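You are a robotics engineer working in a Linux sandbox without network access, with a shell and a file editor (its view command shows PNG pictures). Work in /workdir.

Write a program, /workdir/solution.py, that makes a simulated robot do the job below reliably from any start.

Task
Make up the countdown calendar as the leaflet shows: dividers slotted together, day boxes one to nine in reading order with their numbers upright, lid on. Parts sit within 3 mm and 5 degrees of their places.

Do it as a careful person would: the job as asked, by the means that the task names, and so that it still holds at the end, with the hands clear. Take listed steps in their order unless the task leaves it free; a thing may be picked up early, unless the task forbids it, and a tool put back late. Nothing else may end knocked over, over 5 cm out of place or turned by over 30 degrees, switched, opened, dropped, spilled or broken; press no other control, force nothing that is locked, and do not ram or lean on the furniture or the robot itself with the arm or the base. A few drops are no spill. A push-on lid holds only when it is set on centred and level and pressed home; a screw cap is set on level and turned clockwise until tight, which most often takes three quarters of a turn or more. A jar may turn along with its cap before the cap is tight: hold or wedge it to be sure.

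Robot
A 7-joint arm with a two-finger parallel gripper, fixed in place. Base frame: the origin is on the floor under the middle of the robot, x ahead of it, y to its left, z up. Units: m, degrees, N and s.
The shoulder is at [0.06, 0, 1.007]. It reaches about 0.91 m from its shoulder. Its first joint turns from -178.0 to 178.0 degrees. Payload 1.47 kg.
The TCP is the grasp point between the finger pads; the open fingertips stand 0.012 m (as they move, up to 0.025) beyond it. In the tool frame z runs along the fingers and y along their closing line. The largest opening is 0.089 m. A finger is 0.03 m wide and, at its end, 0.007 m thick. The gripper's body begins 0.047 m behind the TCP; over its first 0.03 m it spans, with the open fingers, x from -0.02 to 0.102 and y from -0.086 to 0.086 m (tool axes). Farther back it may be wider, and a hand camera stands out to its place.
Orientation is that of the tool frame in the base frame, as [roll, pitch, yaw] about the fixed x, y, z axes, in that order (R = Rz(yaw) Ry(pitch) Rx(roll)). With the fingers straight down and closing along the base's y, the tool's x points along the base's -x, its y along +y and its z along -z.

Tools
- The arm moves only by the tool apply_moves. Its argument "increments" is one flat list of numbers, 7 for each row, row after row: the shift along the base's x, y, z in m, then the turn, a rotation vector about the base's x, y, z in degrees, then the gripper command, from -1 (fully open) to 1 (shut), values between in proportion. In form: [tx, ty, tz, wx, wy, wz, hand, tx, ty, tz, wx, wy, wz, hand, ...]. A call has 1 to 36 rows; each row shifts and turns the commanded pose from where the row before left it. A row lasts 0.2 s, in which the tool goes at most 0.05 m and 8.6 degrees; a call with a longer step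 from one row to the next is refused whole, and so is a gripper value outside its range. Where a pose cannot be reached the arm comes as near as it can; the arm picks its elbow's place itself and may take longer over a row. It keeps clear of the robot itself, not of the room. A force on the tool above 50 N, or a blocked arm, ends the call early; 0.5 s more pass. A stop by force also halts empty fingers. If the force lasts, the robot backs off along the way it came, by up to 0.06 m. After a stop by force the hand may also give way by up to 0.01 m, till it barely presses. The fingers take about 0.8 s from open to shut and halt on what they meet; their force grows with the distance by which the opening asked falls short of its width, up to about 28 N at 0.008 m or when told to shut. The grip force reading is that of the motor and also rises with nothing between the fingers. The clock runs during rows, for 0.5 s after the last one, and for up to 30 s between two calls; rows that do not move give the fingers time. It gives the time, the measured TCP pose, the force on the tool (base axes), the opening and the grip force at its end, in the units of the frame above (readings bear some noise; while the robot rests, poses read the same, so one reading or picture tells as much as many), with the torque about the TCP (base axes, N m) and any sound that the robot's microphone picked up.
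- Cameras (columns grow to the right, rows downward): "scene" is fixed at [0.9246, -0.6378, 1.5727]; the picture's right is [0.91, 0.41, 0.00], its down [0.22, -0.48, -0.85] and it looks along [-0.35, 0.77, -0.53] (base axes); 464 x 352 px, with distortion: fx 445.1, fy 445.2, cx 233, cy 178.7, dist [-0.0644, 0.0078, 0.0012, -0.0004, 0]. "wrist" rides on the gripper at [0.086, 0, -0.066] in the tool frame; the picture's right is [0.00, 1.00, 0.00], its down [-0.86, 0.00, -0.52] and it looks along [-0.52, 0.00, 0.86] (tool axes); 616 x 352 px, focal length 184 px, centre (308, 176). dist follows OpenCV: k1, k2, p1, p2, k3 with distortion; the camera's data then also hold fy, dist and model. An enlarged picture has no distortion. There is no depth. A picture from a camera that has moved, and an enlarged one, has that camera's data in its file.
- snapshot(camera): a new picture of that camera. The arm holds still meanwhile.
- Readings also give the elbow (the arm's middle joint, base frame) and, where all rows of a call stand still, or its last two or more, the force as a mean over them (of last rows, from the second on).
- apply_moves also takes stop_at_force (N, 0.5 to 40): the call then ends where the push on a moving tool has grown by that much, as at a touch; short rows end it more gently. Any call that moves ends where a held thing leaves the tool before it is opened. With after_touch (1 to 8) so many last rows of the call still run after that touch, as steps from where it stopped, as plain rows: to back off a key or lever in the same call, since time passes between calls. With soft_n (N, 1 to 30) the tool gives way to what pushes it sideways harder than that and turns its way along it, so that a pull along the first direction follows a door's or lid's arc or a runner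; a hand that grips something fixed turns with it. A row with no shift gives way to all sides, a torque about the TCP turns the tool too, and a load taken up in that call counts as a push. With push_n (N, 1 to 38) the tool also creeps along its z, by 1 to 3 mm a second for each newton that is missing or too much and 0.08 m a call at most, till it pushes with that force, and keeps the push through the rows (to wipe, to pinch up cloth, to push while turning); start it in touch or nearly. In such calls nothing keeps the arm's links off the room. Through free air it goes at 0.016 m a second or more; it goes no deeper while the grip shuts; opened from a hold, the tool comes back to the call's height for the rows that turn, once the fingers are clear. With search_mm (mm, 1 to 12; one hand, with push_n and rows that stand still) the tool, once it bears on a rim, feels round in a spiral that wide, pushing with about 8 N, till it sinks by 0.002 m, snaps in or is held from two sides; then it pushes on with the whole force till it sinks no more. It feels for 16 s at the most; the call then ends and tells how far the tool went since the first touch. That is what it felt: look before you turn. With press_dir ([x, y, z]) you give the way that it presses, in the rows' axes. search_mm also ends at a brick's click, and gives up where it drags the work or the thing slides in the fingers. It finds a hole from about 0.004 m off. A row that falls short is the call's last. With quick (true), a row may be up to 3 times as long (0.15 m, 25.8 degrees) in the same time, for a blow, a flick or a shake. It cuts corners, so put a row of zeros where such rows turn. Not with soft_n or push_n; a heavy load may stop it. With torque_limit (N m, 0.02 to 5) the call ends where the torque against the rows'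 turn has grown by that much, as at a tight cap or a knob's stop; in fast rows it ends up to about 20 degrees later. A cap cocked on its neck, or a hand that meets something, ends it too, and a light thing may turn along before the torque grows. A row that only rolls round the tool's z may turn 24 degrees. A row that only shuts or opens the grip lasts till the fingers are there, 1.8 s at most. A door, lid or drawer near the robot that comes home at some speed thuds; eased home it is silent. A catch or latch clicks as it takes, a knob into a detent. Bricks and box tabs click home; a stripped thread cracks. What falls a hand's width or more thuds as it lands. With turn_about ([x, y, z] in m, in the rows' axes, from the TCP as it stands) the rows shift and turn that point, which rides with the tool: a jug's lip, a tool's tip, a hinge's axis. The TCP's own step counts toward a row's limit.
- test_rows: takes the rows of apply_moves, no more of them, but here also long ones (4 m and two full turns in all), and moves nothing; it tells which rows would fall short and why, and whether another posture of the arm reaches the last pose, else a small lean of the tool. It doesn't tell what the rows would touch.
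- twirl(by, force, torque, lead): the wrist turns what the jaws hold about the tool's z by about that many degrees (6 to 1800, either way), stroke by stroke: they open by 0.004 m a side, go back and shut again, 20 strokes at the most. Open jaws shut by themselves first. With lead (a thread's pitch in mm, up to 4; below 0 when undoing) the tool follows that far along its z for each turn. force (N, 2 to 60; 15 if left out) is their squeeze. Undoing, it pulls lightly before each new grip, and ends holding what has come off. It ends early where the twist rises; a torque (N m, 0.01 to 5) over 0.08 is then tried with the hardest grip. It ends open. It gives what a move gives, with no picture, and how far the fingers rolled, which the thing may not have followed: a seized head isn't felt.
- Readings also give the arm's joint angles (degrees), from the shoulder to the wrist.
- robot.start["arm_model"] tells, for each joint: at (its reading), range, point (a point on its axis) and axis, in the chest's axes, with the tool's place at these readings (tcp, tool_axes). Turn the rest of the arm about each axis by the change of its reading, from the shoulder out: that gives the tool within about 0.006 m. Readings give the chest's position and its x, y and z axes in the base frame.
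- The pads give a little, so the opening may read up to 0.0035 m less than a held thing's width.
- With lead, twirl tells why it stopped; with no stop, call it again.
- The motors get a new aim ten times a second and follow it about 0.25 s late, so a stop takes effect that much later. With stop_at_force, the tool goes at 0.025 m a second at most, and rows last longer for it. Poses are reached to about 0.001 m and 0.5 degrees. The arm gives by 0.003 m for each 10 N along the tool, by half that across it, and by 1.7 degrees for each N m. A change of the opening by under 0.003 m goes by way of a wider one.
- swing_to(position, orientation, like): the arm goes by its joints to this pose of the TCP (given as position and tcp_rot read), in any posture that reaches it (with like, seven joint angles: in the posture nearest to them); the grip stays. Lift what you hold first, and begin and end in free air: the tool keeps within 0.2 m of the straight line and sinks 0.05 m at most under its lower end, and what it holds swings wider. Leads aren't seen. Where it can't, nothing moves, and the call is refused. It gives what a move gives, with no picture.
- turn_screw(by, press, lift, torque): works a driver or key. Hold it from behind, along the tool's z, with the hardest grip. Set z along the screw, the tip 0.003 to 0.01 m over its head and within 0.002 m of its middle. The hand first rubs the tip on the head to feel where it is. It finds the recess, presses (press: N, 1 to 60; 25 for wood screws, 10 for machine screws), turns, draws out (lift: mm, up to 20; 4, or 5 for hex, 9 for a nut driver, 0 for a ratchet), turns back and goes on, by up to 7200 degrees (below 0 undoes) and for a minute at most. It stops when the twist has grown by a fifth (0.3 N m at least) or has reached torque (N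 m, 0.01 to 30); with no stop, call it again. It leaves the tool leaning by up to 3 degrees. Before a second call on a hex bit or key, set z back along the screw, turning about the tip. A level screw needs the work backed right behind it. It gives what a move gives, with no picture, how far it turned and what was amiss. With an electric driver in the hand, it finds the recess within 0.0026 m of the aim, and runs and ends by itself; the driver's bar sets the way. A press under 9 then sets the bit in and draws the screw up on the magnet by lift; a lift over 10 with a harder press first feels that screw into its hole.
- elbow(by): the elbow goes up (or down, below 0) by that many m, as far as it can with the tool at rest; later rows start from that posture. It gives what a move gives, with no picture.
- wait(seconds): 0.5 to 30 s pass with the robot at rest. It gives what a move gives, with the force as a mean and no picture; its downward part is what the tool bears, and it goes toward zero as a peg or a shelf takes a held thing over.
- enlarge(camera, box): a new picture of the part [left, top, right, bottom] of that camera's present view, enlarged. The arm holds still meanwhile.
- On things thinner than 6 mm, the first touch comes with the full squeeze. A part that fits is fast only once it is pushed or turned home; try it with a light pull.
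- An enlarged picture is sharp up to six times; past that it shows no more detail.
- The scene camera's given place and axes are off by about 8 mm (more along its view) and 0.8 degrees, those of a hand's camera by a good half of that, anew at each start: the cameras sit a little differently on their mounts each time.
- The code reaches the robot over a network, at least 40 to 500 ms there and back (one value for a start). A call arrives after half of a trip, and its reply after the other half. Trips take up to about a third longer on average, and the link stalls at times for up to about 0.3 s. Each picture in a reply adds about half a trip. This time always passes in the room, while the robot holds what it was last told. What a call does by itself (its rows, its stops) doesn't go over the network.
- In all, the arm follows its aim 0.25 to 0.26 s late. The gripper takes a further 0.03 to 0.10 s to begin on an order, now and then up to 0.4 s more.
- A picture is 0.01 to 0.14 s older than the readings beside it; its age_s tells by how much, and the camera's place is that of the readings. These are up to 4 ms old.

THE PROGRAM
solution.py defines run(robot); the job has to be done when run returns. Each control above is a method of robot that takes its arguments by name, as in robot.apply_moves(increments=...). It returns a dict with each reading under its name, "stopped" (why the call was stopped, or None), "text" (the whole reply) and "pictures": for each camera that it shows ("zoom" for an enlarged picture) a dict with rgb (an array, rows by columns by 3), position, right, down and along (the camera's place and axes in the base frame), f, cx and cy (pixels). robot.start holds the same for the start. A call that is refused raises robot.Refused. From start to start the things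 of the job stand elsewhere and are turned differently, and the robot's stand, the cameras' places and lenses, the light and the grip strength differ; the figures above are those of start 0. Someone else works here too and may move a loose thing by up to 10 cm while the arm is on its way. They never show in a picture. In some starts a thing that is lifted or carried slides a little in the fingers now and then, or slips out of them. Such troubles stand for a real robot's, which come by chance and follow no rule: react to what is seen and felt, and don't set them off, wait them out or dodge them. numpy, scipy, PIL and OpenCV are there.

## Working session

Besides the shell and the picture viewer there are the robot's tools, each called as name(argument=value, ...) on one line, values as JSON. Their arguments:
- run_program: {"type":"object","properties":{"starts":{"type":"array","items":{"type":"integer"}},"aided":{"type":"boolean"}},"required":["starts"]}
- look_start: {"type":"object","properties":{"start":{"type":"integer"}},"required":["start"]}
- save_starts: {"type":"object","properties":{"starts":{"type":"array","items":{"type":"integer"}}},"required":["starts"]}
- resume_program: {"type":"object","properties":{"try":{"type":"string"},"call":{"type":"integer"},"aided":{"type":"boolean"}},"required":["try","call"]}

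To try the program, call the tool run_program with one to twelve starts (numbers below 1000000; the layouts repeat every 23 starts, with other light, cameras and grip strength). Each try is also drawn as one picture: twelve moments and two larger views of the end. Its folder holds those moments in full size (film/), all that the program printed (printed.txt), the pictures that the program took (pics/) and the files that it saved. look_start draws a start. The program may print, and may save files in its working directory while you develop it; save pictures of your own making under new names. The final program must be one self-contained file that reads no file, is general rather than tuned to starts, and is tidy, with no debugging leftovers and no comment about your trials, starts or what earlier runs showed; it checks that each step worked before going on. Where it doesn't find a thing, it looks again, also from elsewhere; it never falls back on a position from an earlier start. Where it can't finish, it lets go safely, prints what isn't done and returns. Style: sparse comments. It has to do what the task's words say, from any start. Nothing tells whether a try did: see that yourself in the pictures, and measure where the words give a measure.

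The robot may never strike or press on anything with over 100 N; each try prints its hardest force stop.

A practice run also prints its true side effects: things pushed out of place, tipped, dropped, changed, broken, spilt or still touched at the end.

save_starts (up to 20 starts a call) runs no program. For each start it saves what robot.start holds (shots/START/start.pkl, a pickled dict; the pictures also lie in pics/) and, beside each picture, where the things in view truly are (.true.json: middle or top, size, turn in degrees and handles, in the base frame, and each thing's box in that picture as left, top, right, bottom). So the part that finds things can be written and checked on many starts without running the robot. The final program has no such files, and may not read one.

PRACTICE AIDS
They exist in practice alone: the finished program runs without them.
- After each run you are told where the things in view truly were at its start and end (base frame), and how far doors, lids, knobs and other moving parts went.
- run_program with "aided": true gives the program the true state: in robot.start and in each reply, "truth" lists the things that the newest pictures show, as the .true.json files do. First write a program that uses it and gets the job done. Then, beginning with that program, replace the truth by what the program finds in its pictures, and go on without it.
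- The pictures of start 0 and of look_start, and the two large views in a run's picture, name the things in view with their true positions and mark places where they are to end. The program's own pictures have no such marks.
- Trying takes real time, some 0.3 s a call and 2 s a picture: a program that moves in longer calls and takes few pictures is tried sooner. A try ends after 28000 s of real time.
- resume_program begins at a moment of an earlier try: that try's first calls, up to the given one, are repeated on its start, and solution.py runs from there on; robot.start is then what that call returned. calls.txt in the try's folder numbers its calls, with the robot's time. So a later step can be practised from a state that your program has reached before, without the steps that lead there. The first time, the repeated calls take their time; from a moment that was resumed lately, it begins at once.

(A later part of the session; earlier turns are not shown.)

```bash
cd /workdir; cat src/70_job.py
```

```text
RELEASE = 0.0045


def distance_to(blocks, points):
    """The least distance from these points to any of the blocks; negative inside one."""
    least = np.inf
    for pose, half in blocks:
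        q = np.abs((points - pose.p) @ pose.R) - half
        least = min(least, (np.linalg.norm(np.maximum(q, 0), axis=1) + np.minimum(q.max(1), 0)).min())
    return least


def wall_blocks():
    wall = Pose([0, (RIM_OUT + RIM_IN) / 2, -CASE_HEIGHT / 2]), np.array([RIM_OUT, (RIM_OUT - RIM_IN) / 2, CASE_HEIGHT / 2])
    liner = Pose([0, (RIM_IN + LINER_IN) / 2, -CASE_HEIGHT / 2 - LINER_DROP]), np.array([RIM_IN, 0.002, CASE_HEIGHT / 2])
    return [(Pose(R=rz(a)) @ pose, half) for pose, half in (wall, liner) for a in (0, 90, 180, 270)]


class Job:
    def __init__(self, robot):
        self.robot, self.arm = robot, Arm(robot)
        self.board = self.case = self.rack = self.white = None
        self.part = self.grasp = self.held = None
        self.overview = []
        self.blocks = wall_blocks()

    # Moving

    @property
    def clear_height(self):
        """How high the TCP has to be to pass over everything with what it holds."""
        rim = self.board.p[2] + CASE_HEIGHT
        if self.held is None:
            return rim + 0.045
        return rim + 0.019 + max(0.026, self.arm.aim.p[2] - (self.arm.aim @ self.held)(self.part.shape)[:, 2].min())

    def check_hold(self):
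        if self.held is not None and self.arm.opening < 0.5 * self.grasp.width:
            part, below = self.part, flat((self.arm.pose @ self.held).p)
            self.held = None
            part.near = below + (self.board.p[2] - part.shape[:, 2].min()) * UP
            raise Setback(f"the {part.name} slipped out of the fingers")

    def try_go(self, goal, **options):
        arm = self.arm
        for _ in range(2):
            arrived = arm.move(goal, **options)
            if arrived or "left the tool" not in arm.stopped:
                break
            arm.move(rest=3)
            self.check_hold()
        self.check_hold()
        return arrived

    def go(self, goal, **options):
        if not self.try_go(goal, **options):
            raise Setback(f"a move was stopped: {self.arm.stopped}")

    def unwind(self, goal):
        """Brings the arm into a posture from which it can reach the goal, high over the board's front."""
        arm = self.arm
        flange = flat(arm.shoulder) + 0.4 * arm.outward(goal.p) + (self.board.p[2] + 0.26 + arm.WRIST_BACK) * UP
        self.try_go(arm.aim.raised(max(flange[2] - arm.WRIST_BACK - arm.aim.p[2], 0)), speed=0.02)
        self.try_go(Pose(flange + arm.WRIST_BACK * arm.aim.R[:, 2], arm.aim.R), speed=0.02, rest=1)
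        try:
            arm.swing(Pose(flange + arm.WRIST_BACK * goal.R[:, 2], goal.R))
        except self.robot.Refused as refusal:
            raise Setback(refusal)
        self.check_hold()

    def travel(self, goal, height=0.0, grip=None):
        """Up, across and down."""
        arm = self.arm
        height = max(height, self.clear_height)
        pace = dict(grip=grip, rest=1) if self.held is None else dict(speed=0.03, spin=6.0, rest=1)
        if arm.aim.p[2] < height - 0.003:
            self.go(arm.aim.raised(height - arm.aim.p[2]), speed=0.02)
        above = goal.raised(max(height - goal.p[2], 0))
        if not self.try_go(above, **pace):
            self.unwind(above)
            self.go(above, **pace)
        arm.raise_elbow()
        if goal.p[2] < height - 0.001:
            self.go(goal, speed=0.005, stop_at_force=6)

    def look_at(self, points, distance, side=np.zeros(3)):
        """A picture of these points from above and a little to one side, or None if the arm can't get there."""
        ways = [(slant, turn(slant * rz(a)[:, 0])[:, 2]) for slant in (12, 24) for a in range(0, 360, 45)]
        eyes = [(0.5 * slant + 200 * extra - 200 * way @ side, points.mean(0) + (distance + extra) * way)
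                for slant, way in ways for extra in (0, 0.06)]
        pose = self.arm.viewpoint(points, eyes, self.clear_height)
        if pose is None:
            return None
        self.travel(pose, grip=SHUT)
        return self.arm.look(points)

    # Finding the work

    def find_board(self):
        arm, start = self.arm, self.robot.start["pictures"]
        views = [View(start["scene"]), arm.view(start["wrist"])]
        level = arm.shoulder[2] - 0.26
        self.board, share = find_board(views, level, arm.shoulder)
        for swing in (-40, 0, 40, 80):
            if share > 0.25:
                return
            eye = flat(arm.shoulder) + 0.4 * rz(swing)[:, 0] + (level + 0.36) * UP
            arm.move(hand_pose(eye, swing - 180, -20 * rz(swing)[:, 1]), rest=1)
            views.append(arm.look())
            self.board, share = find_board(views, level, arm.shoulder)
        if share < 0.15:
            raise Trouble("the project board was not found")

    def look_over(self):
        """Three pictures along the board."""
        arm, board = self.arm, self.board
        R = hand_pose(board.p, board.yaw - 90, 25 * board.R[:, 0]).R
        stations = sorted((board([x, 0.06, 0.35]) for x in (-0.28, 0.28)), key=lambda p: np.linalg.norm(p - arm.aim.p))
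        self.overview = []
        for eye in (stations[0], np.mean(stations, 0), stations[1]):
            pose = Pose(eye - R @ arm.mount.p, R)
            while not arm.reaches(pose) and np.linalg.norm(flat(pose.p - arm.shoulder)) > 0.4:
                pose = pose.moved(-0.01 * arm.outward(pose.p))
            self.travel(pose, grip=SHUT)
            self.overview.append(arm.look())
        return self.overview

    def spot_case(self, heights):
        near = self.board.raised(CASE_HEIGHT)
        score, case = spot_case(self.overview[1], near, 0.17, range(0, 90, 3), heights)
        for view, x in zip(self.overview[::2], (1, -1)):
            if score < 0.09:
                below = Pose(flat(view.cam.p) + near.p[2] * UP, near.R)
                score, case = max((score, case), spot_case(view, below, 0.17, range(0, 90, 3), heights), key=lambda f: f[0])
        if score < 0.06:
            raise Setback("the case was not found")
        return case

    def calibrate(self):
        """Learns where the hand camera truly sits by looking at the case's rim with the hand turned many ways."""
        arm = self.arm
        self.board, _ = find_board(self.look_over(), self.board.p[2], arm.shoulder)
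        case = self.spot_case(np.arange(-0.04, 0.041, 0.01))
        views = []
        for roll, height, lean, ahead in ((0, 0.16, 0, 0.04), (60, 0.14, -18, -0.03), (140, 0.10, 0, 0.02),
                                          (60, 0.09, 0, 0.02), (-60, 0.14, -18, -0.03), (-140, 0.10, 0, 0.02)):
            frame = rz(heading(arm.outward(case.p)) - 180 - roll)
            pose = hand_pose(case.p + frame @ [ahead, 0, height], heading(frame[:, 0]), lean * frame[:, 1])
            while not arm.reaches(pose) and np.linalg.norm(flat(pose.p - arm.shoulder)) > 0.5:
                pose = pose.moved(-0.01 * arm.outward(pose.p))
            self.travel(pose)
            views.append(arm.look(case(corners(0.1, 0.1, 0, 0))))
        mount, case, error = calibrate(views + self.overview, arm.mount, case)
        if error > 0.4:
            raise Setback("the pictures of the case do not agree")
        arm.mount, self.case, self.white = mount, case, rim_white(views, case)
        self.board, _ = find_board(self.overview, case.p[2] - CASE_HEIGHT, arm.shoulder)

    def find_label(self):
        """Turns the case's frame so that the label is at its front."""
        arm = self.arm
        walls = [self.case @ Pose(R=rz(a)) for a in (0, 90, 180, 270)]
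        shares = []
        for wall in sorted(walls, key=lambda wall: -wall.R[:, 1] @ arm.outward(wall.p)):
            points = wall(corners(RIM_OUT, 0, -CASE_HEIGHT, 0) + [0, -RIM_OUT, 0])
            eyes = [(200 * abs(x) + 100 * z, wall([x, -RIM_OUT - y, z]))
                    for x in (0, -0.06, 0.06) for y, z in ((0.10, 0.16), (0.07, 0.18), (0.10, 0.24))]
            pose = arm.viewpoint(points, eyes, self.clear_height)
            if pose is not None:
                self.travel(pose)
                shares.append((label_share(arm.look(points), wall, self.white), wall))
                if shares[-1][0] > 0.55:
                    break
        share, wall = max(shares, key=lambda s: s[0], default=(0, None))
        if share < 0.3:
            raise Setback("the case's label was not found")
        self.case = wall

    def find_case(self):
        """Finds the case anew after it has been moved."""
        self.look_over()
        case = self.spot_case([0])
        view = self.look_at(case(corners(0.1, 0.1, 0, 0)), 0.24)
        if view is None:
            raise Setback("the case is out of reach")
        case, support = fit_case(view, spot_case(view, case, 0.02, (-3, -1, 1, 3), [0])[1])
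        if support < 0.4:
            raise Setback("the case was not found")
        self.case = case
        self.find_label()

    def find_rack(self, expected):
        for _ in range(4):
            if self.rack is None:
                _, self.rack = max((spot_rack(view, self.board, self.white, self.case) for view in self.overview),
                                   key=lambda f: f[0])
            view = self.look_at(self.rack(corners(0.09, 0.085, 0, 0)), 0.22)
            if view is not None:
                _, near = spot_rack(view, self.board, self.white, self.case)
                self.rack, kinds, worth = fit_rack(view, near, self.white, expected)
                if worth > 0.5 and view.inside(view.project(self.rack(corners(0.082, 0.062, 0, 0)))).all():
                    return self.rack, kinds
                if worth > 0.5:
                    continue
            self.rack = None
            self.look_over()
        raise Setback("the rack with the dividers was not found")

    # Planning

    def clearance(self, tool, opening):
        points = tool(hand_points(opening))
        body = tool(HAND[HAND[:, 2] < -0.04])
        return min(distance_to(self.blocks, self.case.inv()(points)), points[:, 2].min() - self.board.p[2] + BOARD_THICK,
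                   body[:, 2].min() - self.board.p[2] - BOX_HEIGHT - KNOB_HEIGHT)

    def trespass(self, tool):
        """How far the hand reaches past the board's ends, or into the room behind it where the leaflet leans."""
        x, y, z = self.board.inv()(tool(HAND)).T
        behind = (y - BOARD_HALF[1] - 0.05 - 0.5 * z)[np.abs(x) < 0.35]
        return max(behind.max(initial=0), np.abs(x).max() - BOARD_HALF[0] - 0.19)

    def can_work(self, tool, opening):
        return self.arm.reaches(tool) and self.arm.reaches(tool.raised(0.07)) and self.clearance(tool, opening) > 0.0015

    def seat_for(self, part, held, margin=0.0):
        """A seat that the part can be put into as it is held, or None."""
        tools = [(seat, self.case @ seat @ held.inv()) for seat in part.seats if not part.tumbled]
        tools.sort(key=lambda t: abs(self.arm.roll(t[1])))
        return next((seat for seat, tool in tools if self.can_work(tool, part.width + RELEASE + margin)), None)

    def choose_grasp(self, part, pose):
        def first_cost(grasp):
            tool = pose @ grasp.tool
            tried = sum(np.all(np.abs(step(tool, failed)) < [0.01] * 3 + [20] * 3) for failed in part.failed)
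            return grasp.cost + 0.03 * abs(self.arm.roll(tool)) + 120 * tried

        best = (np.inf, None)
        for cost, grasp in sorted(((first_cost(grasp), grasp) for grasp in part.grasps()), key=lambda option: option[0]):
            if cost >= best[0]:
                break
            tool = pose @ grasp.tool
            if tool.R[2, 2] < -0.6 and self.can_work(tool, grasp.width + part.room + 0.002):
                cost += 1500 * self.trespass(tool) + 22 * (self.seat_for(part, grasp.tool.inv(), 0.003) is None)
                best = min(best, (cost, grasp), key=lambda option: option[0])
        if best[1] is None:
            raise Setback(f"the {part.name} cannot be reached where it lies")
        return best[1]

    # Handling

    def pick(self, part):
        arm = self.arm
        pose = part.locate()
        part.near = pose.p
        grasp = self.choose_grasp(part, pose)
        vantage = part.vantage(pose, grasp.tool)
        self.travel(vantage, grip=grip_for(grasp.width + part.room))
        arm.settle(vantage, 0.0015)
        pose = part.confirm(pose)
        if pose is None:
            raise Setback(f"the {part.name} is no longer where it was seen")
        goal = pose @ grasp.tool
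        back = -goal.R[:, 2] if part.tumbled else pose.R[:, 2]
        above = goal.moved(0.55 * part.standoff * back)
        part.failed.append(goal)
        self.go(above, speed=0.005, stop_at_force=4)
        arm.settle(above)
        if not arm.move(goal, speed=0.002, stop_at_force=3) and not arm.is_at(goal, 0.003, 3):
            raise Setback(f"the fingers met something on their way to the {part.name}")
        arm.settle(goal, 0.001)
        arm.set_grip(SHUT)
        if abs(arm.opening - grasp.width) > min(0.003, 0.6 * grasp.width):
            self.let_go()
            raise Setback(f"the grasp of the {part.name} failed")
        part.failed.pop()
        held = arm.pose.inv() @ pose
        self.part, self.grasp, self.held = part, grasp, held if part.tumbled else part.gripped(held)
        self.go(arm.aim.moved(0.02 * unit(back + UP)), speed=0.004, stop_at_force=12)

    def let_go(self):
        self.held = None
        self.arm.move(grip=grip_for(self.arm.opening + RELEASE), rest=2)
        self.try_go(self.arm.aim.raised(0.012), speed=0.004)
        self.try_go(self.arm.aim.raised(0.035), speed=0.02, rest=1)

    def sight(self, part):
        """Hovers over the part's seat and measures the case and the part in the hand. Returns the seat."""
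        arm = self.arm
        for _ in range(4):
            seat = self.seat_for(part, self.held)
            if seat is None:
                return None
            hover = (self.case @ seat @ self.held.inv()).raised(part.hover - seat.p[2] - part.shape[:, 2].min())
            if np.linalg.norm(flat(hover.p - arm.aim.p)) > 0.01:
                self.travel(hover, hover.p[2])
            self.go(hover, speed=0.01, rest=1)
            case, support = fit_case(arm.look(), self.case)
            if support < 0.4:
                self.find_case()
                continue
            self.case = case
            held = part.in_hand(self.held)
            self.go(None, rest=1)
            if held is None:
                return None
            self.held = held
            if self.seat_for(part, held) is seat:
                return seat
        return None

    def lower(self, goal, speed, force):
        """Lowers the held part to the goal. Returns the force on it if it comes to bear on something, or None."""
        arm = self.arm
        for _ in range(5):
            if self.try_go(goal, speed=speed, stop_at_force=force):
                return None
            if arm.stopped == arm.FELL_SHORT:
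                raise Setback(arm.stopped)
            arm.move(arm.aim.raised(-0.0008), rest=5)
            self.check_hold()
            push = np.array(arm.reading["mean force"])
            if push[2] > 1.0 + 0.4 * np.linalg.norm(push[:2]):
                return push
            goal = goal.moved(0.00015 * flat(push))
        return None

    def lies_flush(self, top, force):
        """Presses the shut fingertips on the origin of a level frame, and tells whether they come to rest there."""
        arm = self.arm
        tools = [top @ knob_pinch(np.zeros(3), yaw, lean, 0) for lean in (0, 8, 16, 24, 32) for yaw in (0, 90, 180, 270)]
        tools = [tool for tool in tools if arm.reaches(tool) and arm.reaches(tool.raised(0.07))]
        if not tools:
            raise Setback("the case is out of reach")
        tool = min(tools, key=lambda tool: 20 * np.linalg.norm(hand_angles(tool)[1]) + abs(arm.roll(tool) - arm.present_roll))
        self.travel(tool.raised(0.03), grip=SHUT)
        if self.lower(tool.raised(0.008), 0.004, force) is None:
            self.lower(tool.raised(-0.004 - 0.0003 * force), 0.0008, force)
        height = arm.pose.p[2] - tool.p[2]
        self.go(arm.aim.raised(0.02), speed=0.005)
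        return -0.0035 < height < 0.001

    def place(self, part):
        """Puts the held part into its seat and returns that seat's pose."""
        for _ in range(3):
            seat = self.sight(part)
            if seat is None:
                break
            if part.insert(seat):
                self.let_go()
                return self.case @ seat
        self.put_aside()
        raise Setback(f"the {part.name} has to be grasped anew")

    def free_spots(self, radius):
        """Bare places on the board within easy reach, best first."""
        plan = Plan(self.board, *BOARD_HALF, 0.004)
        pictures = [plan.of(view) for view in self.overview]
        colours = tint(np.vstack([image[valid] for image, valid in pictures]))
        paint = Paint(np.median(colours[colours[:, 0] - self.white[0] < -0.15], 0), 0.2)
        bare = sum(valid * (paint(image) - 0.6) for image, valid in pictures) > 0
        room = cv2.distanceTransform(np.pad(bare, 1).astype(np.uint8), cv2.DIST_L2, 3)[1:-1, 1:-1] * plan.step
        span = np.linalg.norm((plan.points - self.arm.shoulder)[..., :2], axis=-1)
        way = np.linalg.norm(plan.points - self.arm.aim.p, axis=-1)
        score = np.minimum(room, radius + 0.015) - 0.5 * np.maximum(np.abs(span - 0.48) - 0.1, 0) - 0.02 * way
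        for _ in range(8):
            _, where = best_pixel(score)
            yield plan.point(*where)
            cv2.circle(score, where, 8, -1, -1)

    def put_aside(self):
        part, held = self.part, self.held
        for poses in part.parking_places():
            tools = [pose @ held.inv() for pose in poses]
            tools = [tool for tool in tools if self.can_work(tool, self.grasp.width + part.room) and self.trespass(tool) < 0.01]
            if tools:
                tool = min(tools, key=lambda tool: abs(self.arm.roll(tool)))
                self.travel(tool.raised(0.06))
                if self.lower(tool.raised(0.024), 0.005, 4) is None:
                    self.arm.settle(tool.raised(0.024))
                    self.lower(tool.raised(-0.012), 0.0015, 3)
                    part.near = flat((tool @ held)(part.shape).mean(0)) + (self.board.p[2] - part.shape[:, 2].min()) * UP
                    self.let_go()
                    return
        raise Trouble(f"there is no room to set the {part.name} down")

    def install(self, part):
        """Returns whether the part ends in its seat."""
        for _ in range(8):
            try:
                if self.held is None:
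                    self.pick(part)
                seat = self.place(part)
                part.near = seat.p
                if part.seated(seat):
                    self.blocks += part.blocks
                    return True
                print(f"the {part.name} does not sit right")
            except Setback as setback:
                print(setback)
        if self.held is not None:
            self.put_aside()
        return False

    def prepare(self):
        self.find_board()
        self.arm.trespass = self.trespass
        for stage in (self.calibrate, self.find_label):
            for tries_left in (2, 1, 0):
                try:
                    stage()
                    break
                except Setback as setback:
                    if not tries_left:
                        raise Trouble(setback)

    def withdraw(self):
        """Sets down whatever is still held, and lifts the hand clear."""
        arm = self.arm
        if self.held is not None:
            self.held = None
            arm.move(arm.aim.raised(self.board.p[2] - arm.aim.p[2]), speed=0.003, stop_at_force=3)
            self.let_go()
        if self.board is not None:
            arm.move(arm.aim.raised(max(self.board.p[2] + 0.24 - arm.aim.p[2], 0)), speed=0.02, rest=1)


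def run(robot):
    job = Job(robot)
    missing = "everything"
    try:
        job.prepare()
        stages = [[Divider(job, kind, side) for side in (1, -1)] for kind in ("brown", "grey")]
        stages += [[DayBox(job, number) for number in range(1, 10)], [Lid(job)]]
        for parts in stages:
            for part in parts * 2:
                missing = ", ".join(p.name for stage in stages for p in stage if not p.done)
                part.done = part.done or job.install(part)
            if not all(part.done for part in parts):
                break
        missing = ", ".join(p.name for stage in stages for p in stage if not p.done)
    except (Trouble, Setback, robot.Refused) as trouble:
        print(trouble)
    job.withdraw()
    print(f"Not done: {missing}." if missing else "The calendar is made up.")
```

```bash
cd /workdir; cat src/40_box.py src/55_lid.py
```

```text
# A box's frame lies in the middle of its top, with the number toward -y, upright as seen from there.
BOX_HALF, BOX_HEIGHT, BOX_ROUND, KNOB_RADIUS, KNOB_HEIGHT = 0.0228, 0.032, 0.0015, 0.0064, 0.012
KNOB_AT, BOX_MIDDLE = np.array([0, 0.002, 0]), -BOX_HEIGHT / 2 * UP
BOX_TINTS = {1: (1.06, -0.63), 2: (0.0, 0.04), 3: (-0.66, 0.05), 4: (0.17, -1.17), 5: (-0.56, 0.72),
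             6: (0.32, -0.04), 7: (-1.09, 0.59), 8: (0.53, -1.18), 9: (0.36, 0.48)}
BOX_TOLERANCE = {1: 0.28, 2: 0.12, 3: 0.20, 4: 0.22, 5: 0.25, 6: 0.14, 7: 0.28, 8: 0.24, 9: 0.25}
WHITE_BOX, DARK_INK, WOOD_TINT = 2, (2, 4, 6), (0.2, -0.45)


class BoxPaint(Paint):
    def __init__(self, number, white, saturation=1.0):
        super().__init__(white + saturation * np.array(BOX_TINTS[number]), BOX_TOLERANCE[number])
        self.number = number


def spot_box(views, paint, plan, count=3):
    """The likeliest places of a box on this grid, best first, each with its score."""
    total, weight = 0.0, 1e-6
    for view in views:
        image, valid = plan.of(view)
        like = paint(image) * valid
        cover = cv2.filter2D(valid.astype(np.float32), -1, ring(plan.step, 0, 0.022))
        body = cv2.filter2D(like, -1, ring(plan.step, 0.008, 0.021)) / np.maximum(cover, 0.6)
        around = cv2.filter2D(like, -1, ring(plan.step, 0.040, 0.052))
        w = np.clip(cover * 2 - 1, 0, 1) * unit(view.cam.p - plan.points)[..., 2] ** 6
        total, weight = total + w * (body - 1.5 * around), weight + w
    score = (total / (weight + 0.01)).astype(np.float32)
    found = []
    for _ in range(count):
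        value, where = best_pixel(score)
        found.append((value, plan.point(*where)))
        cv2.circle(score, where, int(0.04 / plan.step), -1, -1)
    return found


def box_outline(eye):
    """Edges of a box seen from this point: its outline, the creases within, and the knob's outline.

    The paint lies to the left of each edge."""
    vertex = corners(BOX_HALF - BOX_ROUND, BOX_HALF - BOX_ROUND, BOX_ROUND - BOX_HEIGHT, -BOX_ROUND)
    faces = [(1, 5, 7, 3), (0, 2, 6, 4), (0, 4, 5, 1), (4, 6, 7, 5), (6, 2, 3, 7), (2, 0, 1, 3)]
    sides = {}
    for face in faces:
        a, b, c = vertex[list(face[:3])]
        normal = unit(np.cross(b - a, c - b))
        sides.update({(face[i - 1], face[i]): (normal @ unit(eye - a), normal) for i in range(4)})
    outline, creases = [], [np.zeros((0, 6))]
    for (a, b), (facing, normal) in sides.items():
        along = unit(vertex[b] - vertex[a])
        ends = vertex[[a, b]] + 0.0015 * np.outer([1, -1], along)
        if facing > 0 >= sides[b, a][0]:
            outline.append(line(*ends + BOX_ROUND * unit(np.cross(along, eye - ends[0])), 0.0017))
        elif a < b and min(facing, sides[b, a][0]) > 0.12:
            creases.append(line(*ends + BOX_ROUND * unit(normal + sides[b, a][1]), 0.0025))
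    angle = np.radians(np.arange(0, 360, 12))
    out = np.column_stack([np.cos(angle), np.sin(angle), 0 * angle])
    height = np.where(out @ (eye - KNOB_AT) > KNOB_RADIUS, 0, KNOB_HEIGHT)
    knob = np.hstack([KNOB_AT + KNOB_RADIUS * out + height[:, None] * UP, np.cross(out, UP)])
    return np.vstack(outline), np.vstack(creases), knob if unit(eye)[2] > 0.5 else knob[:0]


def behind_knob(eye, points):
    axis = KNOB_AT + np.linspace(0, KNOB_HEIGHT, 6)[:, None] * UP - eye
    rays = unit(points - eye)
    miss = np.linalg.norm(np.cross(rays[:, None], axis[None]), axis=-1).min(1)
    return (miss < KNOB_RADIUS + 0.0015) & (eye[2] > -0.01)


def box_marks(view, box, reach, paint, hidden=None, knob=True):
    eye = box.inv()(view.cam.p)
    parts = box_outline(eye)
    model = np.vstack(parts)
    kind = np.repeat([0, 1, 2], [len(part) for part in parts])
    edges = placed(box, model)
    uv, normal = across(view, edges)
    ok = view.inside(uv, 3) & ~hidden_by_hand(view, edges[:, :3])
    ok &= np.where(kind == 2, knob, ~behind_knob(eye, model[:, :3]))
    if hidden is not None:
        ok &= ~hidden(edges[:, :3])
    model, kind, uv, normal = model[ok], kind[ok], uv[ok], normal[ok]
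    if not ok.any():
        return Marks(view, model[:, :3], uv, normal, np.zeros(0))
    size = view.pixel_size(box.p)
    pixels = max(reach / size, 1.2)
    steps, profile = profiles(view, uv, normal, pixels + 4, spread=max(1.5, 0.0005 / size))
    contrast = np.linalg.norm(slope(profile), axis=-1) / np.sqrt(profile.mean(-1) + 20)
    like = np.pad(paint(profile), ((0, 0), (6, 6)), mode="edge")
    left, right = like[:, 12:], like[:, :-12]
    fits = np.where(kind[:, None] == 1, np.minimum(left, right) * 0.8, left * (1.15 - right))
    fits = cv2.blur(fits, (7, 1))
    offset, height = peaks(steps, contrast, pixels, fits)
    weight = np.clip(height / 0.25, 0, 1) * np.choose(kind, [1, 0.7, 2])
    return Marks(view, model[:, :3], uv + offset[:, None] * normal, normal, weight)


def fit_box(views, box, paint, prior=(4, 4, 3, 6, 6, 6), reaches=(0.004, 0.0025, 0.0015, 0.001, 0.0007),
            axes=np.eye(3), **options):
    return fit_pose(lambda pose, reach: [box_marks(view, pose, reach, paint, **options) for view in views],
                    box, reaches, prior, axes)


def number_by_colour(view, box, white, depth=0.0):
    colours = view.sample(view.project(box(square(0.016 - depth / 4, -depth, 0.002)[:, :3])))
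    return max(BOX_TINTS, key=lambda number: np.median(BoxPaint(number, white)(colours)))


def ink_by_side(view, box, paint):
    """How much ink lies where the number would be, for each quarter turn of the box."""
    plan = Plan(box, 0.024, 0.024, 0.0004)
    image, valid = plan.of(view)
    light = -np.log(image.max(-1) + 10) if paint.number in DARK_INK else np.log(image.min(-1) + 10)
    ink = np.clip(cv2.morphologyEx(light, cv2.MORPH_TOPHAT, np.ones((13, 13), np.uint8)) / 0.35 - 0.7, 0, 1)
    shares = []
    for quarter in range(4):
        frame = (box @ Pose(R=rz(90 * quarter))).inv()
        points = frame(plan.points.reshape(-1, 3))
        patch = (np.abs(points[:, 0]) < 0.0042) & (np.abs(points[:, 1] + 0.0155) < 0.0055) & valid.ravel()
        patch[patch] = ~behind_knob(frame(view.cam.p), points[patch])
        shares.append(float(ink.ravel()[patch].sum() / max(patch.sum(), 250)))
    return np.array(shares)


def find_box(view, paint, near, spread, **options):
    """An upright or leaning box close to a point on its top. Returns its pose and the support that it has."""
    plan = Plan(Pose(near), spread + 0.04, spread + 0.04, 0.001)
    image, valid = plan.of(view)
    like = (paint(image) - 0.4) * valid
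    found = []
    for angle in range(0, 90, 5):
        turned, point = plan.turned(like.astype(np.float32), angle)
        inner = cv2.blur(turned, (45, 45)) * 45 ** 2
        outer = cv2.blur(turned, (57, 57)) * 57 ** 2 - inner
        score = inner - 0.7 * outer - 2 * cv2.blur(turned, (13, 13)) * 13 ** 2
        value, where = best_pixel(score[30:-30, 30:-30])
        found.append((value, angle, point(where[0] + 30, where[1] + 30)))
    _, angle, middle = max(found, key=lambda f: f[0])
    rough = (5, 5, 2, 0.1, 0.1, 6), (0.005, 0.003, 0.002)
    box, _ = fit_box([view], Pose(middle, rz(angle)), paint, *rough, knob=False, **options)
    box = box @ Pose(R=rz(90 * np.argmax(ink_by_side(view, box, paint))))
    fits = []
    for lean in [np.zeros(3)] + [13 * rz(a)[:, 0] for a in range(0, 360, 60)]:
        start, _ = fit_box([view], box.moved(spin=lean), paint, *rough, **options)
        fits.append(fit_box([view], start, paint, reaches=(0.002, 0.0015, 0.001, 0.0007), **options))
    box, support = max(fits, key=lambda fit: fit[1] - 0.001 * fit[0].tilt)
    ink = ink_by_side(view, box, paint)
    return box, support * (ink[0] > max(0.12, 1.5 * ink[1:].max()))


def climb(score, pose, steps):
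    """Shifts and turns a pose about its origin for as long as that raises the score."""
    best = score(pose)
    for size in steps:
        moves = [(size * e[:3], 2500 * size * e[3:]) for e in np.vstack([np.eye(6), -np.eye(6)])]
        for _ in range(4):
            start = best
            for move in moves:
                trial = pose.moved(*move)
                best, pose = max((best, pose), (score(trial), trial), key=lambda f: f[0])
            if best == start:
                break
    return best, pose


def silhouette(view, points, shrink=1):
    hull = cv2.convexHull((16 * (view.project(points) + 0.5) / shrink - 8).astype(np.int32))
    return cv2.fillConvexPoly(np.zeros(view.size[::-1] // shrink, np.uint8), hull, 1, shift=4)


def find_tumbled_box(views, paint, near, white, case):
    """A box in any attitude, from pictures taken from several sides. Which side bears the number stays open."""
    # Faces in deep shade show no colour, so dark pixels count neither for nor against the box.
    gains = [paint(view.rgb) - 0.4 * np.clip(view.rgb.max(-1) / 30 - 0.6, 0.15, 1) for view in views]
    if paint.number == WHITE_BOX:
        walls = case(corners(RIM_OUT, RIM_OUT, -CASE_HEIGHT, 0))
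        gains = [np.where(silhouette(view, walls), np.minimum(gain, -0.02), gain) for view, gain in zip(views, gains)]
    grid = near + np.mgrid[-0.04:0.04:0.002, -0.04:0.04:0.002, -0.03:0.06:0.002].reshape(3, -1).T
    votes = sum(view.sample(view.project(grid), cv2.GaussianBlur(gain, (0, 0), 0.014 / view.pixel_size(near)))
                for view, gain in zip(views, gains))
    middle = grid[votes.argmax()]
    gains = [cv2.resize(gain, view.size // 2, interpolation=cv2.INTER_AREA) * view.pixel_size(near) ** 2
             for view, gain in zip(views, gains)]
    body = corners(BOX_HALF - 0.0005, BOX_HALF - 0.0005, 0.0005 - BOX_HEIGHT / 2, BOX_HEIGHT / 2 - 0.0005)

    def cover(pose):
        return sum(gain[silhouette(view, pose(body), 2) > 0].sum() for view, gain in zip(views, gains))

    starts = []
    for tilt in range(0, 91, 30):
        attitudes = [rz(azimuth) @ turn([tilt, 0, 0]) @ rz(spin) for spin in range(0, 90, 15)
                     for azimuth in np.arange(0, 360, 15 / max(np.sin(np.radians(tilt)), 0.04))]
        starts += sorted((Pose(middle, R) for R in attitudes), key=cover)[-6 if tilt else -2:]
    starts = sorted((climb(cover, start, (0.004, 0.002, 0.001)) for start in starts), key=lambda f: f[0])[-6:]
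    box, support = max((fit_box(views, start @ Pose(-BOX_MIDDLE), paint, knob=False) for _, start in starts),
                       key=lambda fit: fit[1])
    if number_by_colour(views[0], box, white, BOX_HEIGHT / 2) != paint.number:
        return box, 0.0
    flipped = box @ Pose(2 * BOX_MIDDLE, turn([180, 0, 0]))
    return max((box, flipped), key=lambda pose: sum(knob_signs(view, pose, white) for view in views)), support


def knob_signs(view, box, white):
    """What the picture says for or against a wooden knob on this box's top."""
    eye = box.inv()(view.cam.p)
    if unit(eye)[2] < -0.25:
        return 0.0
    axis = np.linspace(0.7, 1, 4)[:, None] * KNOB_HEIGHT * UP
    side = unit(np.cross(UP, eye))
    knob, left, right = (view.sample(view.project(box(axis + s * 0.012 * side))) for s in (0, 1, -1))
    apart = np.minimum(*(np.linalg.norm(np.log(knob + 10) - np.log(beside + 10), axis=1) for beside in (left, right)))
    return float(np.mean(np.minimum(apart, 0.5) * Paint(white + WOOD_TINT, 0.4)(knob))) - 0.1


# The lid's frame lies in the middle of the plate's top.
LID_HALF, LID_THICK, LID_KNOB_RADIUS, LID_KNOB_HEIGHT = 0.077, 0.003, 0.0114, 0.022


def richness(rgb, white):
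    """How far a colour is from grey; the clear lid lessens that."""
    return np.log(np.linalg.norm(tint(rgb) - white, axis=-1) + 0.08)


def spot_lid(view, near, half_x, half_y, white, avoid=None):
    """Looks for a dulled square with a bright knob in its middle. Returns a score and a pose."""
    step = 0.002
    plan = Plan(near, half_x + 0.115, half_y + 0.115, step)
    image, valid = plan.of(view)
    rich = cv2.medianBlur(richness(image, white).astype(np.float32), 3)
    top, top_valid = Plan(near.raised(LID_KNOB_HEIGHT), half_x + 0.115, half_y + 0.115, step).of(view)
    light = np.log(top[..., 0] + 10) * Paint(white + (0.13, -0.33), 0.3)(top) ** 0.1
    knob = cv2.filter2D(light, -1, ring(step, 0, 0.009)) - cv2.filter2D(light, -1, ring(step, 0.013, 0.018))
    knob = cv2.dilate(np.clip(knob, -0.2, 0.3) * top_valid, np.ones((3, 3), np.uint8))
    if avoid is not None:
        knob[np.abs(avoid.inv()(plan.points)[..., :2]).max(-1) < RIM_OUT + 0.04] = -1
    layers = np.dstack([rich, valid, knob]).astype(np.float32)
    side, length = LID_HALF / step, int(0.144 / step) | 1
    best = (-1.0, near)
    for angle in range(0, 90, 3):
        turned, point = plan.turned(layers, angle)
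        rich, ok = turned[..., 0], cv2.erode(turned[..., 1], np.ones((5, 5), np.uint8)) > 0.99
        sides = []
        for dx, dy in ((1, 0), (0, 1)):
            change = shifted(rich, 2 * dx, 2 * dy) - shifted(rich, -2 * dx, -2 * dy)
            for s in (1, -1):
                edge = np.where(ok, np.clip(s * change, -0.15, 0.25), 0.02).astype(np.float32)
                sides.append(shifted(cv2.blur(edge, (1, length) if dx else (length, 1)), s * side * dx, s * side * dy))
        sides = np.sort(sides, 0)
        value, where = best_pixel((sides[0] + 2 * sides[1] + sides[2] + sides[3]) / 5 + 0.5 * turned[..., 2])
        if value > best[0]:
            best = (value, Pose(point(*where), near.R @ rz(angle)))
    return best


def lid_marks(view, lid, reach, white):
    model = square(LID_HALF, 0, 0.002, 0.004)
    edges = placed(lid, model)
    uv, normal = across(view, edges)
    ok = view.inside(uv, 4) & ~hidden_by_hand(view, edges[:, :3])
    model, uv, normal = model[ok], uv[ok], normal[ok]
    if not ok.any():
        return Marks(view, model[:, :3], uv, normal, np.zeros(0))
    if not hasattr(view, "plain"):
        view.plain = cv2.medianBlur(view.rgb, 5)
    pixels = max(reach / view.pixel_size(lid.p), 1.5)
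    steps, profile = profiles(view, uv, normal, pixels + 5, view.plain, spread=3)
    rich = richness(profile, white)
    wide = np.pad(rich, ((0, 0), (7, 7)), mode="edge")
    lasting = np.clip((wide[:, :-14] - wide[:, 14:]) / 0.12, 0, 1)
    contrast = np.linalg.norm(slope(profile), axis=-1) / np.sqrt(profile.mean(-1) + 20)
    offset, height = peaks(steps, contrast, pixels, lasting)
    return Marks(view, model[:, :3], uv + offset[:, None] * normal, normal, np.clip(height / 0.15, 0, 1))


def spot_knob(view, lid):
    """The lid shifted so that its knob lies on the nearest bright disc."""
    plan = Plan(lid.raised(LID_KNOB_HEIGHT), 0.03, 0.03, 0.0005)
    light = np.log(plan.of(view)[0][..., 0] + 10)
    inner, outer = (cv2.filter2D(light, -1, ring(plan.step, *radii)) for radii in ((0.008, 0.011), (0.0124, 0.0145)))
    _, (column, row) = best_pixel((inner - outer)[30:-30, 30:-30])
    return Pose(plan.point(column + 30, row + 30) - LID_KNOB_HEIGHT * UP, lid.R)


def knob_marks(view, lid, reach):
    out = np.array([rz(angle)[:, 0] for angle in range(0, 360, 8)])
    model = np.hstack([LID_KNOB_RADIUS * out + LID_KNOB_HEIGHT * UP, np.cross(UP, out)])
    edges = placed(lid, model)
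    uv, normal = across(view, edges)
    pixels = max(reach / view.pixel_size(lid.p), 1.2)
    steps, profile = profiles(view, uv, normal, pixels + 2, spread=0.7)
    offset, height = peaks(steps, slope(profile[..., 0]), pixels)
    weight = np.clip(height / 6, 0, 1) * ~hidden_by_hand(view, edges[:, :3])
    return Marks(view, model[:, :3], uv + offset[:, None] * normal, normal, weight)


def fit_lid(views, lid, white):
    """The place comes from the knob and the turn from the plate's faint edges. Returns the support of each."""
    level = 0.001, 0.001, 0.001
    if len(views) > 1:
        knobs = [spot_knob(view, lid).raised(LID_KNOB_HEIGHT).p for view in views]
        rays = np.column_stack([unit(knobs[0] - views[0].cam.p), unit(views[1].cam.p - knobs[1])])
        along = np.linalg.solve(rays.T @ rays + 0.002 * np.eye(2), rays.T @ (knobs[1] - knobs[0]))[0]
        lid = lid.raised(np.clip(along, -0.008, 0.008) * rays[2, 0])
    lid, knob_support = fit_pose(lambda pose, reach: [knob_marks(view, pose, reach) for view in views],
                                 spot_knob(views[0], lid), (0.002, 0.0015, 0.0015), (2, 2, 0.1 * len(views) ** 2, *level))
    plate, edge_support = fit_pose(lambda pose, reach: [lid_marks(view, pose, reach, white) for view in views], lid,
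                                   (0.005, 0.003, 0.002, 0.0012, 0.001), (0.3, 0.3, 0.3, 0.1, 0.1, 2))
    return Pose(lid.p, rz(plate.yaw)), knob_support, edge_support
```

```bash
cd /workdir; cat dev/harness.py dev/x_drop.py dev/cards.py dev/t_loose.py dev/lib.py dev/lg.sh; ls runs
```

```text
import pickle,time,traceback
_DATA=[];_OUT=None;_CTX=['start'];_JOB=[None];_TRUTH=[None]
def _f(x):
    if isinstance(x,Pose): return 'P(%.1f %.1f %.1f y%.1f t%.1f)'%(*x.p*1e3,x.yaw if x.R[2,2]>0 else hand_angles(x)[0],min(x.tilt,180-x.tilt))
    if isinstance(x,np.ndarray): return '['+' '.join('%.1f'%v for v in x.ravel()[:8]*1e3)+']'
    if isinstance(x,(float,np.floating)): return '%.3g'%x
    if isinstance(x,(tuple,list)): return '('+' '.join(_f(v) for v in x)+')'
    if isinstance(x,View): return 'V%d'%getattr(x,'n',-1)
    if isinstance(x,Part): return x.name
    return str(x)
def _log(*a): print(*[_f(x) for x in a],file=_OUT,flush=True)
def _near(p,name):
    T=[t for t in (_TRUTH[0] or []) if t['name'].split()[-1]==name]
    if not T: return None
    return min(T,key=lambda t:np.linalg.norm(np.array(t['centre'])-p))
def _vs(part,pose):
    if pose is None or not _TRUTH[0]: return ''
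    name,dz,per={'Divider':('divider',-.017,180),'DayBox':('box',-.0098,360),'Lid':('lid',.0095,90)}[type(part).__name__]
    c=pose([0,0,dz]); t=_near(c,name)
    return 'no truth' if t is None else 'ERR %s yaw %.1f tilt %.1f/%s'%(_f(c-np.array(t['centre'])),wrap(pose.yaw-t['yaw'],per),pose.tilt,t['tilt'])
def _wrap(cls,name,show=None):
    f=getattr(cls,name)
    def g(self,*a,**k):
        _CTX.append(name); t0=time.process_time()
        try: r=f(self,*a,**k)
        except Exception as e:
            if not getattr(e,'seen',0): _log(' '*len(_CTX)+name,'RAISED',repr(e)[:200]); e.seen=1
            raise
        finally: _CTX.pop()
        if show:
            s=show(self,r,*a)
            if s is not None: _log(' '*len(_CTX)+name,*s,*(['cpu%.0f'%(time.process_time()-t0)] if time.process_time()-t0>8 else []))
        return r
    setattr(cls,name,g)
class _Spy:
    def __init__(s,r): s._r=r; s.start=r.start; s.n=0; s.Refused=r.Refused
    def __getattr__(s,n):
        f=getattr(s._r,n)
        def g(**k):
            r=f(**k); s.n+=1
            if r.get('truth') is not None and n in('snapshot','enlarge'): _TRUTH[0]=r['truth']
            st=r.get('stopped')
            if st and 'changed by as much' not in st: _log('   !!',s.n,st[:200],'open',r.get('opening'))
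            for line in r['text'].split('\n'):
                if any(w in line for w in('sound','heard','click','thud','crack')): _log('   ~~',s.n,line[:150])
            return r
        return g
_look=Arm.look
def _look2(self,*a,**k):
    v=_look(self,*a,**k); v.n=len(_DATA); j=_JOB[0]
    ok,buf=cv2.imencode('.png',v.rgb.astype(np.uint8))
    _DATA.append(dict(tag='/'.join(_CTX[1:]),png=buf,f=v.f[0],cx=v.centre[0]+.5,cy=v.centre[1]+.5,position=v.told.p,right=v.told.R[:,0],down=v.told.R[:,1],along=v.told.R[:,2],cam=(v.cam.p,v.cam.R),truth=_TRUTH[0],tool=(v.tool.p,v.tool.R),opening=v.opening,
        info=dict(call=self.robot.n,part=_PART[0],white=j.white,case=j.case and (j.case.p,j.case.R),board=j.board and (j.board.p,j.board.R),held=j.held and (j.held.p,j.held.R))))
    return v
Arm.look=_look2
_PART=[None];_GO_ON=True
_inst=Job.install
def _inst2(self,part,*a):
    _PART[0]=part.name; _log('==',part.name,'call',self.robot.n,'view',len(_DATA),'t',self.arm.reading['clock'])
    r=_inst(self,part,*a)
    if not r: _log('XX FAILED',part.name)
    return r
Job.install=_inst2
_SUP=[]
_fp=fit_pose
def fit_pose(*a,**k):
    r=_fp(*a,**k); _SUP.append(r[1]); return r
def _sup(n): return 'sup '+' '.join('%.2f'%s for s in _SUP[-n:])+' V%d'%(len(_DATA)-1)
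_ls=label_share
def label_share(*a):
    r=_ls(*a); _log('  label',r); return r
_wrap(Job,'calibrate',lambda s,r:(s.case,'mount',s.arm.mount.p,'white',s.white,'board',s.board))
_wrap(Job,'find_label',lambda s,r:(s.case,))
_wrap(Job,'find_case',lambda s,r:(s.case,))
_wrap(Job,'look_over',lambda s,r:('V%d'%(len(_DATA)-1),))
_wrap(Job,'find_rack',lambda s,r,e:r)
_wrap(Job,'choose_grasp',lambda s,r,part,pose:(r.cost,r.tool,r.width*1e3,'tumbled' if part.tumbled else ''))
_wrap(Job,'pick',lambda s,r,part:(s.held.inv(),'open',s.arm.opening*1e3))
_wrap(Job,'sight')
_wrap(Job,'put_aside',lambda s,r:('done',))
_wrap(Part,'caught_side',lambda s,r,*a:(r/1e3,))
_wrap(Job,'lower',lambda s,r,goal,*a:None if r is None or s.held is None else ('bears: part',s.case.inv()@s.arm.pose@s.held,'F',r/1e3))
_wrap(Job,'lies_flush',lambda s,r,top,*a:(r,'%.1f'%((s.arm.aim.p[2]-0.02-fingertip(0)-top.p[2])*1e3)))
_wrap(Job,'unwind',lambda s,r,*a:('UNWOUND',s.arm.reading['joint angles']))
_wrap(Part,'thread',lambda s,r,seat:('in' if r is None else 'CAUGHT','off seat',(s.job.case@seat).inv()@s.arm.pose@s.job.held))
_wrap(Lid,'insert',lambda s,r,seat:('in' if r else 'CAUGHT','off seat',(s.job.case@seat).inv()@s.arm.pose@s.job.held))
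_wrap(DayBox,'in_hand',lambda s,r,held,*a:(None,_sup(1)) if r is None else ('change',r.p-held.p,rotvec(r.R@held.R.T)/1e3,_vs(s,s.arm.pose@r),_sup(2)))
_mv=Arm.move
def _mv2(self,*a,**k):
    r=_mv(self,*a,**k)
    if self.stopped==self.FELL_SHORT: _log('   !! short',self.robot.n,'/'.join(_CTX[1:]),self.pose,a[0] if a else None,self.reading['joint angles'])
    return r
Arm.move=_mv2
for _c in (Divider,DayBox,Lid):
    _wrap(_c,'locate',lambda s,r:(r,_vs(s,r),_sup(1)))
    _wrap(_c,'confirm',lambda s,r,p:(r,_vs(s,r),_sup(2)))
    _wrap(_c,'seated',lambda s,r,seat:(r,_vs(s,seat),_sup(1)))
_init=Job.__init__
def _init2(self,robot): _JOB[0]=self; _init(self,robot)
Job.__init__=_init2
_run=run
def run(robot):
    global _OUT
    _OUT=open('log.txt','w'); t0=time.time()
    try: _run(_Spy(robot))
    except Exception: _log(traceback.format_exc()); raise
    finally:
        _log('END calls',_JOB[0].robot.n,'views',len(_DATA),'cpu',time.process_time())
        pickle.dump(_DATA,open('views.pkl','wb'))


def _drop(job,part,frac):
    arm=job.arm
    job.pick(part)
    seat=job.seat_for(part,job.held)
    hover=(job.case@seat@job.held.inv()).raised(part.hover-seat.p[2]-part.shape[:,2].min())
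    h=max(hover.p[2],job.clear_height)
    job.go(arm.aim.raised(h-arm.aim.p[2]),speed=0.02)
    path=arm.path_to(hover.raised(h-hover.p[2]),0.03,6.0)
    k=int(round(frac*(len(path)-1))); path=path[:k+4]+[path[:k+4][-1]]*3
    rows=[[*step(a,b),1.0 if i<k else grip_for(0.008)] for i,(a,b) in enumerate(pairs(path))]
    arm.take(job.robot.apply_moves(increments=np.ravel(rows[-36:]).tolist())); arm.aim=arm.pose; arm.grip=grip_for(0.008)
    below=flat((arm.pose@job.held).p)+job.board.p[2]*UP
    job.held=None
    return below


def run(robot):
    global _OUT
    _OUT=open('log.txt','w'); robot=_Spy(robot)
    try:
        job=Job(robot); job.prepare(); arm=job.arm
        rng=np.random.default_rng(int(abs(robot.start['position'][0])*1e4))
        order=['brown','grey'][::rng.choice([1,-1])]
        for kind in order:
          for side in (1,):
            part=Divider(job,kind,side); _PART[0]=part.name
            try:
                frac=rng.uniform(0,1)
                below=_drop(job,part,frac)
                for a in (0,120,240): job.look_at(below+0.03*UP+corners(0.115,0.115,0,0),0.22,rz(a)@arm.outward(below))
                _log('== dropped',kind,'%.2f'%frac,'V%d'%(len(_DATA)-3),'below',below,[(job.case.inv()(t['centre']),t['tilt']) for t in _TRUTH[0] if t['name']=='divider' and (abs(t['centre'][2]-0.771)>0.0015 or t['tilt']>3)])
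            except Setback as e: _log('setback',e)
    except Exception: _log(traceback.format_exc()); raise
    finally: pickle.dump(_DATA,open('views.pkl','wb'))
import sys,re; sys.path.insert(0,'/workdir/dev')
from lib import *
def samples():
    for s in (0,5,8,10,12,13,15,17,19,21):
        V=views('/workdir/runs/024_start%d'%s)
        for kind,k,b in re.findall(r'== dropped (\w+) \S+ V(\d+) below \[([^\]]*)\]',open('/workdir/runs/024_start%d/log.txt'%s).read()):
            k=int(k); yield '%d%s'%(s,kind[0]),kind,V[k:k+3],np.array(b.split(),float)/1e3
import sys,time; sys.path.insert(0,'dev')
from cards import *
ims=[];lab=[]
for n,kind,V,b in samples():
    if len(sys.argv)>1 and n not in sys.argv[1:]: continue
    t0=time.time(); white=V[0].info['white']
    F=find_loose_cards(V,kind,white,b+0.06*UP)
    T=[t for v in V for t in v.truth if t['name']=='divider']
    out=[]
    for sup,sl,p in F[:4]:
        c=(p@CARD_MIDDLE).p; t=min(T,key=lambda t:np.linalg.norm(t['centre']-c))
        out.append('%.2f %.2f e%.1f t%.0f/%d'%(sup,sl,np.linalg.norm(t['centre']-c)*1e3,p.tilt,t['tilt']))
    print(n,len(lines_in_space(V,Paint(white+CARD_TINTS[kind],0.22),b+0.06*UP)[0]),'%.1fs'%(time.time()-t0),' | '.join(out),flush=True)
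    for v in V:
        im=bgr(v)
        for (sup,sl,p),col in zip(F[:2][::-1],((255,0,0),(0,0,255))):
            cv2.polylines(im,[v.project(p([[-.077,0,0],[.077,0,0],[.077,0,-.034],[-.077,0,-.034]])).round().astype(np.int32)],True,col,1)
        ims.append(im); lab.append(n)
mont(ims,3,0.75,labels=lab)
import glob,pickle,sys,json,os
sys.path.insert(0,'/workdir/dev')
from mont import mont
for _f in sorted(glob.glob('/workdir/src/*.py')): exec(compile(open(_f).read(),_f,'exec'))
np.set_printoptions(precision=2,suppress=True,linewidth=200)
def unpack(d,mount=None):
    if 'png' in d: d['rgb']=cv2.imdecode(d['png'],1)
    v=View(d)
    if d.get('tool') is not None:
        v.tool=Pose(*d['tool']); v.opening=d['opening']
        if mount is not None: v.cam=v.tool@mount
        elif 'cam' in d: v.cam=Pose(*d['cam'])
    return v
def bgr(v): return np.ascontiguousarray(np.clip(v.rgb if hasattr(v,'rgb') else v,0,255).astype(np.uint8)[...,::-1])
def draw(im,uv,col=(0,0,255),s=1):
    for p in np.reshape(uv,(-1,2)):
        if np.all(np.abs(p)<5000): cv2.circle(im,(int(round((p[0]+.5)*s-.5)),int(round((p[1]+.5)*s-.5))),0 if s==1 else 1,col,-1)
    return im
def dataset(run):
    D=pickle.load(open(run+'/data.pkl','rb'));c=pickle.load(open(run+'/cal.pkl','rb'))
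    M=Pose(*c['M']);V=[]
    for d in D['views']:
        v=unpack(d,M);v.tag=d['tag'];v.at=d.get('at');v.truth=d.get('truth');V.append(v)
    return V,D['truth'],Pose(*c['C']),c['white'],Pose(*c['board'])
def views(run):
    V=[]
    for d in pickle.load(open(run+'/views.pkl','rb')):
        v=unpack(d); v.tag=d['tag']; v.truth=d.get('truth'); v.info=d.get('info'); V.append(v)
    return V
# lg.sh run part-regex : log sections, without repeats
awk -v pat="$2" '/^==/{on=($0~pat)} on' runs/$1/log.txt | grep -v -e 'RAISED Setback(.no ' -e 'look_over' | awk '!(/find_rack/ && seen[$NF $(NF-1) $(NF-2) $(NF-3)]++)' | sed 's/P(/(/; s/^ *//' | cut -c1-${3:-130}
002_start1
004_start0
005_start0
006_start0
007_start2
008_start2
009_start0
009_start2
009_start4
010_start1
010_start11
010_start12
010_start15
010_start17
010_start3
010_start6
010_start8
011_start0
012_start0
013_start17
014_start17
015_start0
015_start1
015_start11
015_start12
015_start16
015_start17
015_start18
015_start19
015_start21
015_start22
015_start5
015_start8
016_start5
017_start5
018_start27
018_start5
019_start10
019_start11
019_start12
019_start13
019_start18
019_start27
019_start5
019_start8
020_start27
021_start11
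021_start14
021_start20
021_start27
021_start3
021_start7
022_start11
022_start14
022_start20
022_start27
022_start3
022_start7
023_start1
023_start16
023_start2
023_start4
023_start6
023_start9
024_start0
024_start10
024_start12
024_start13
024_start15
024_start17
024_start19
024_start21
024_start5
024_start8
```

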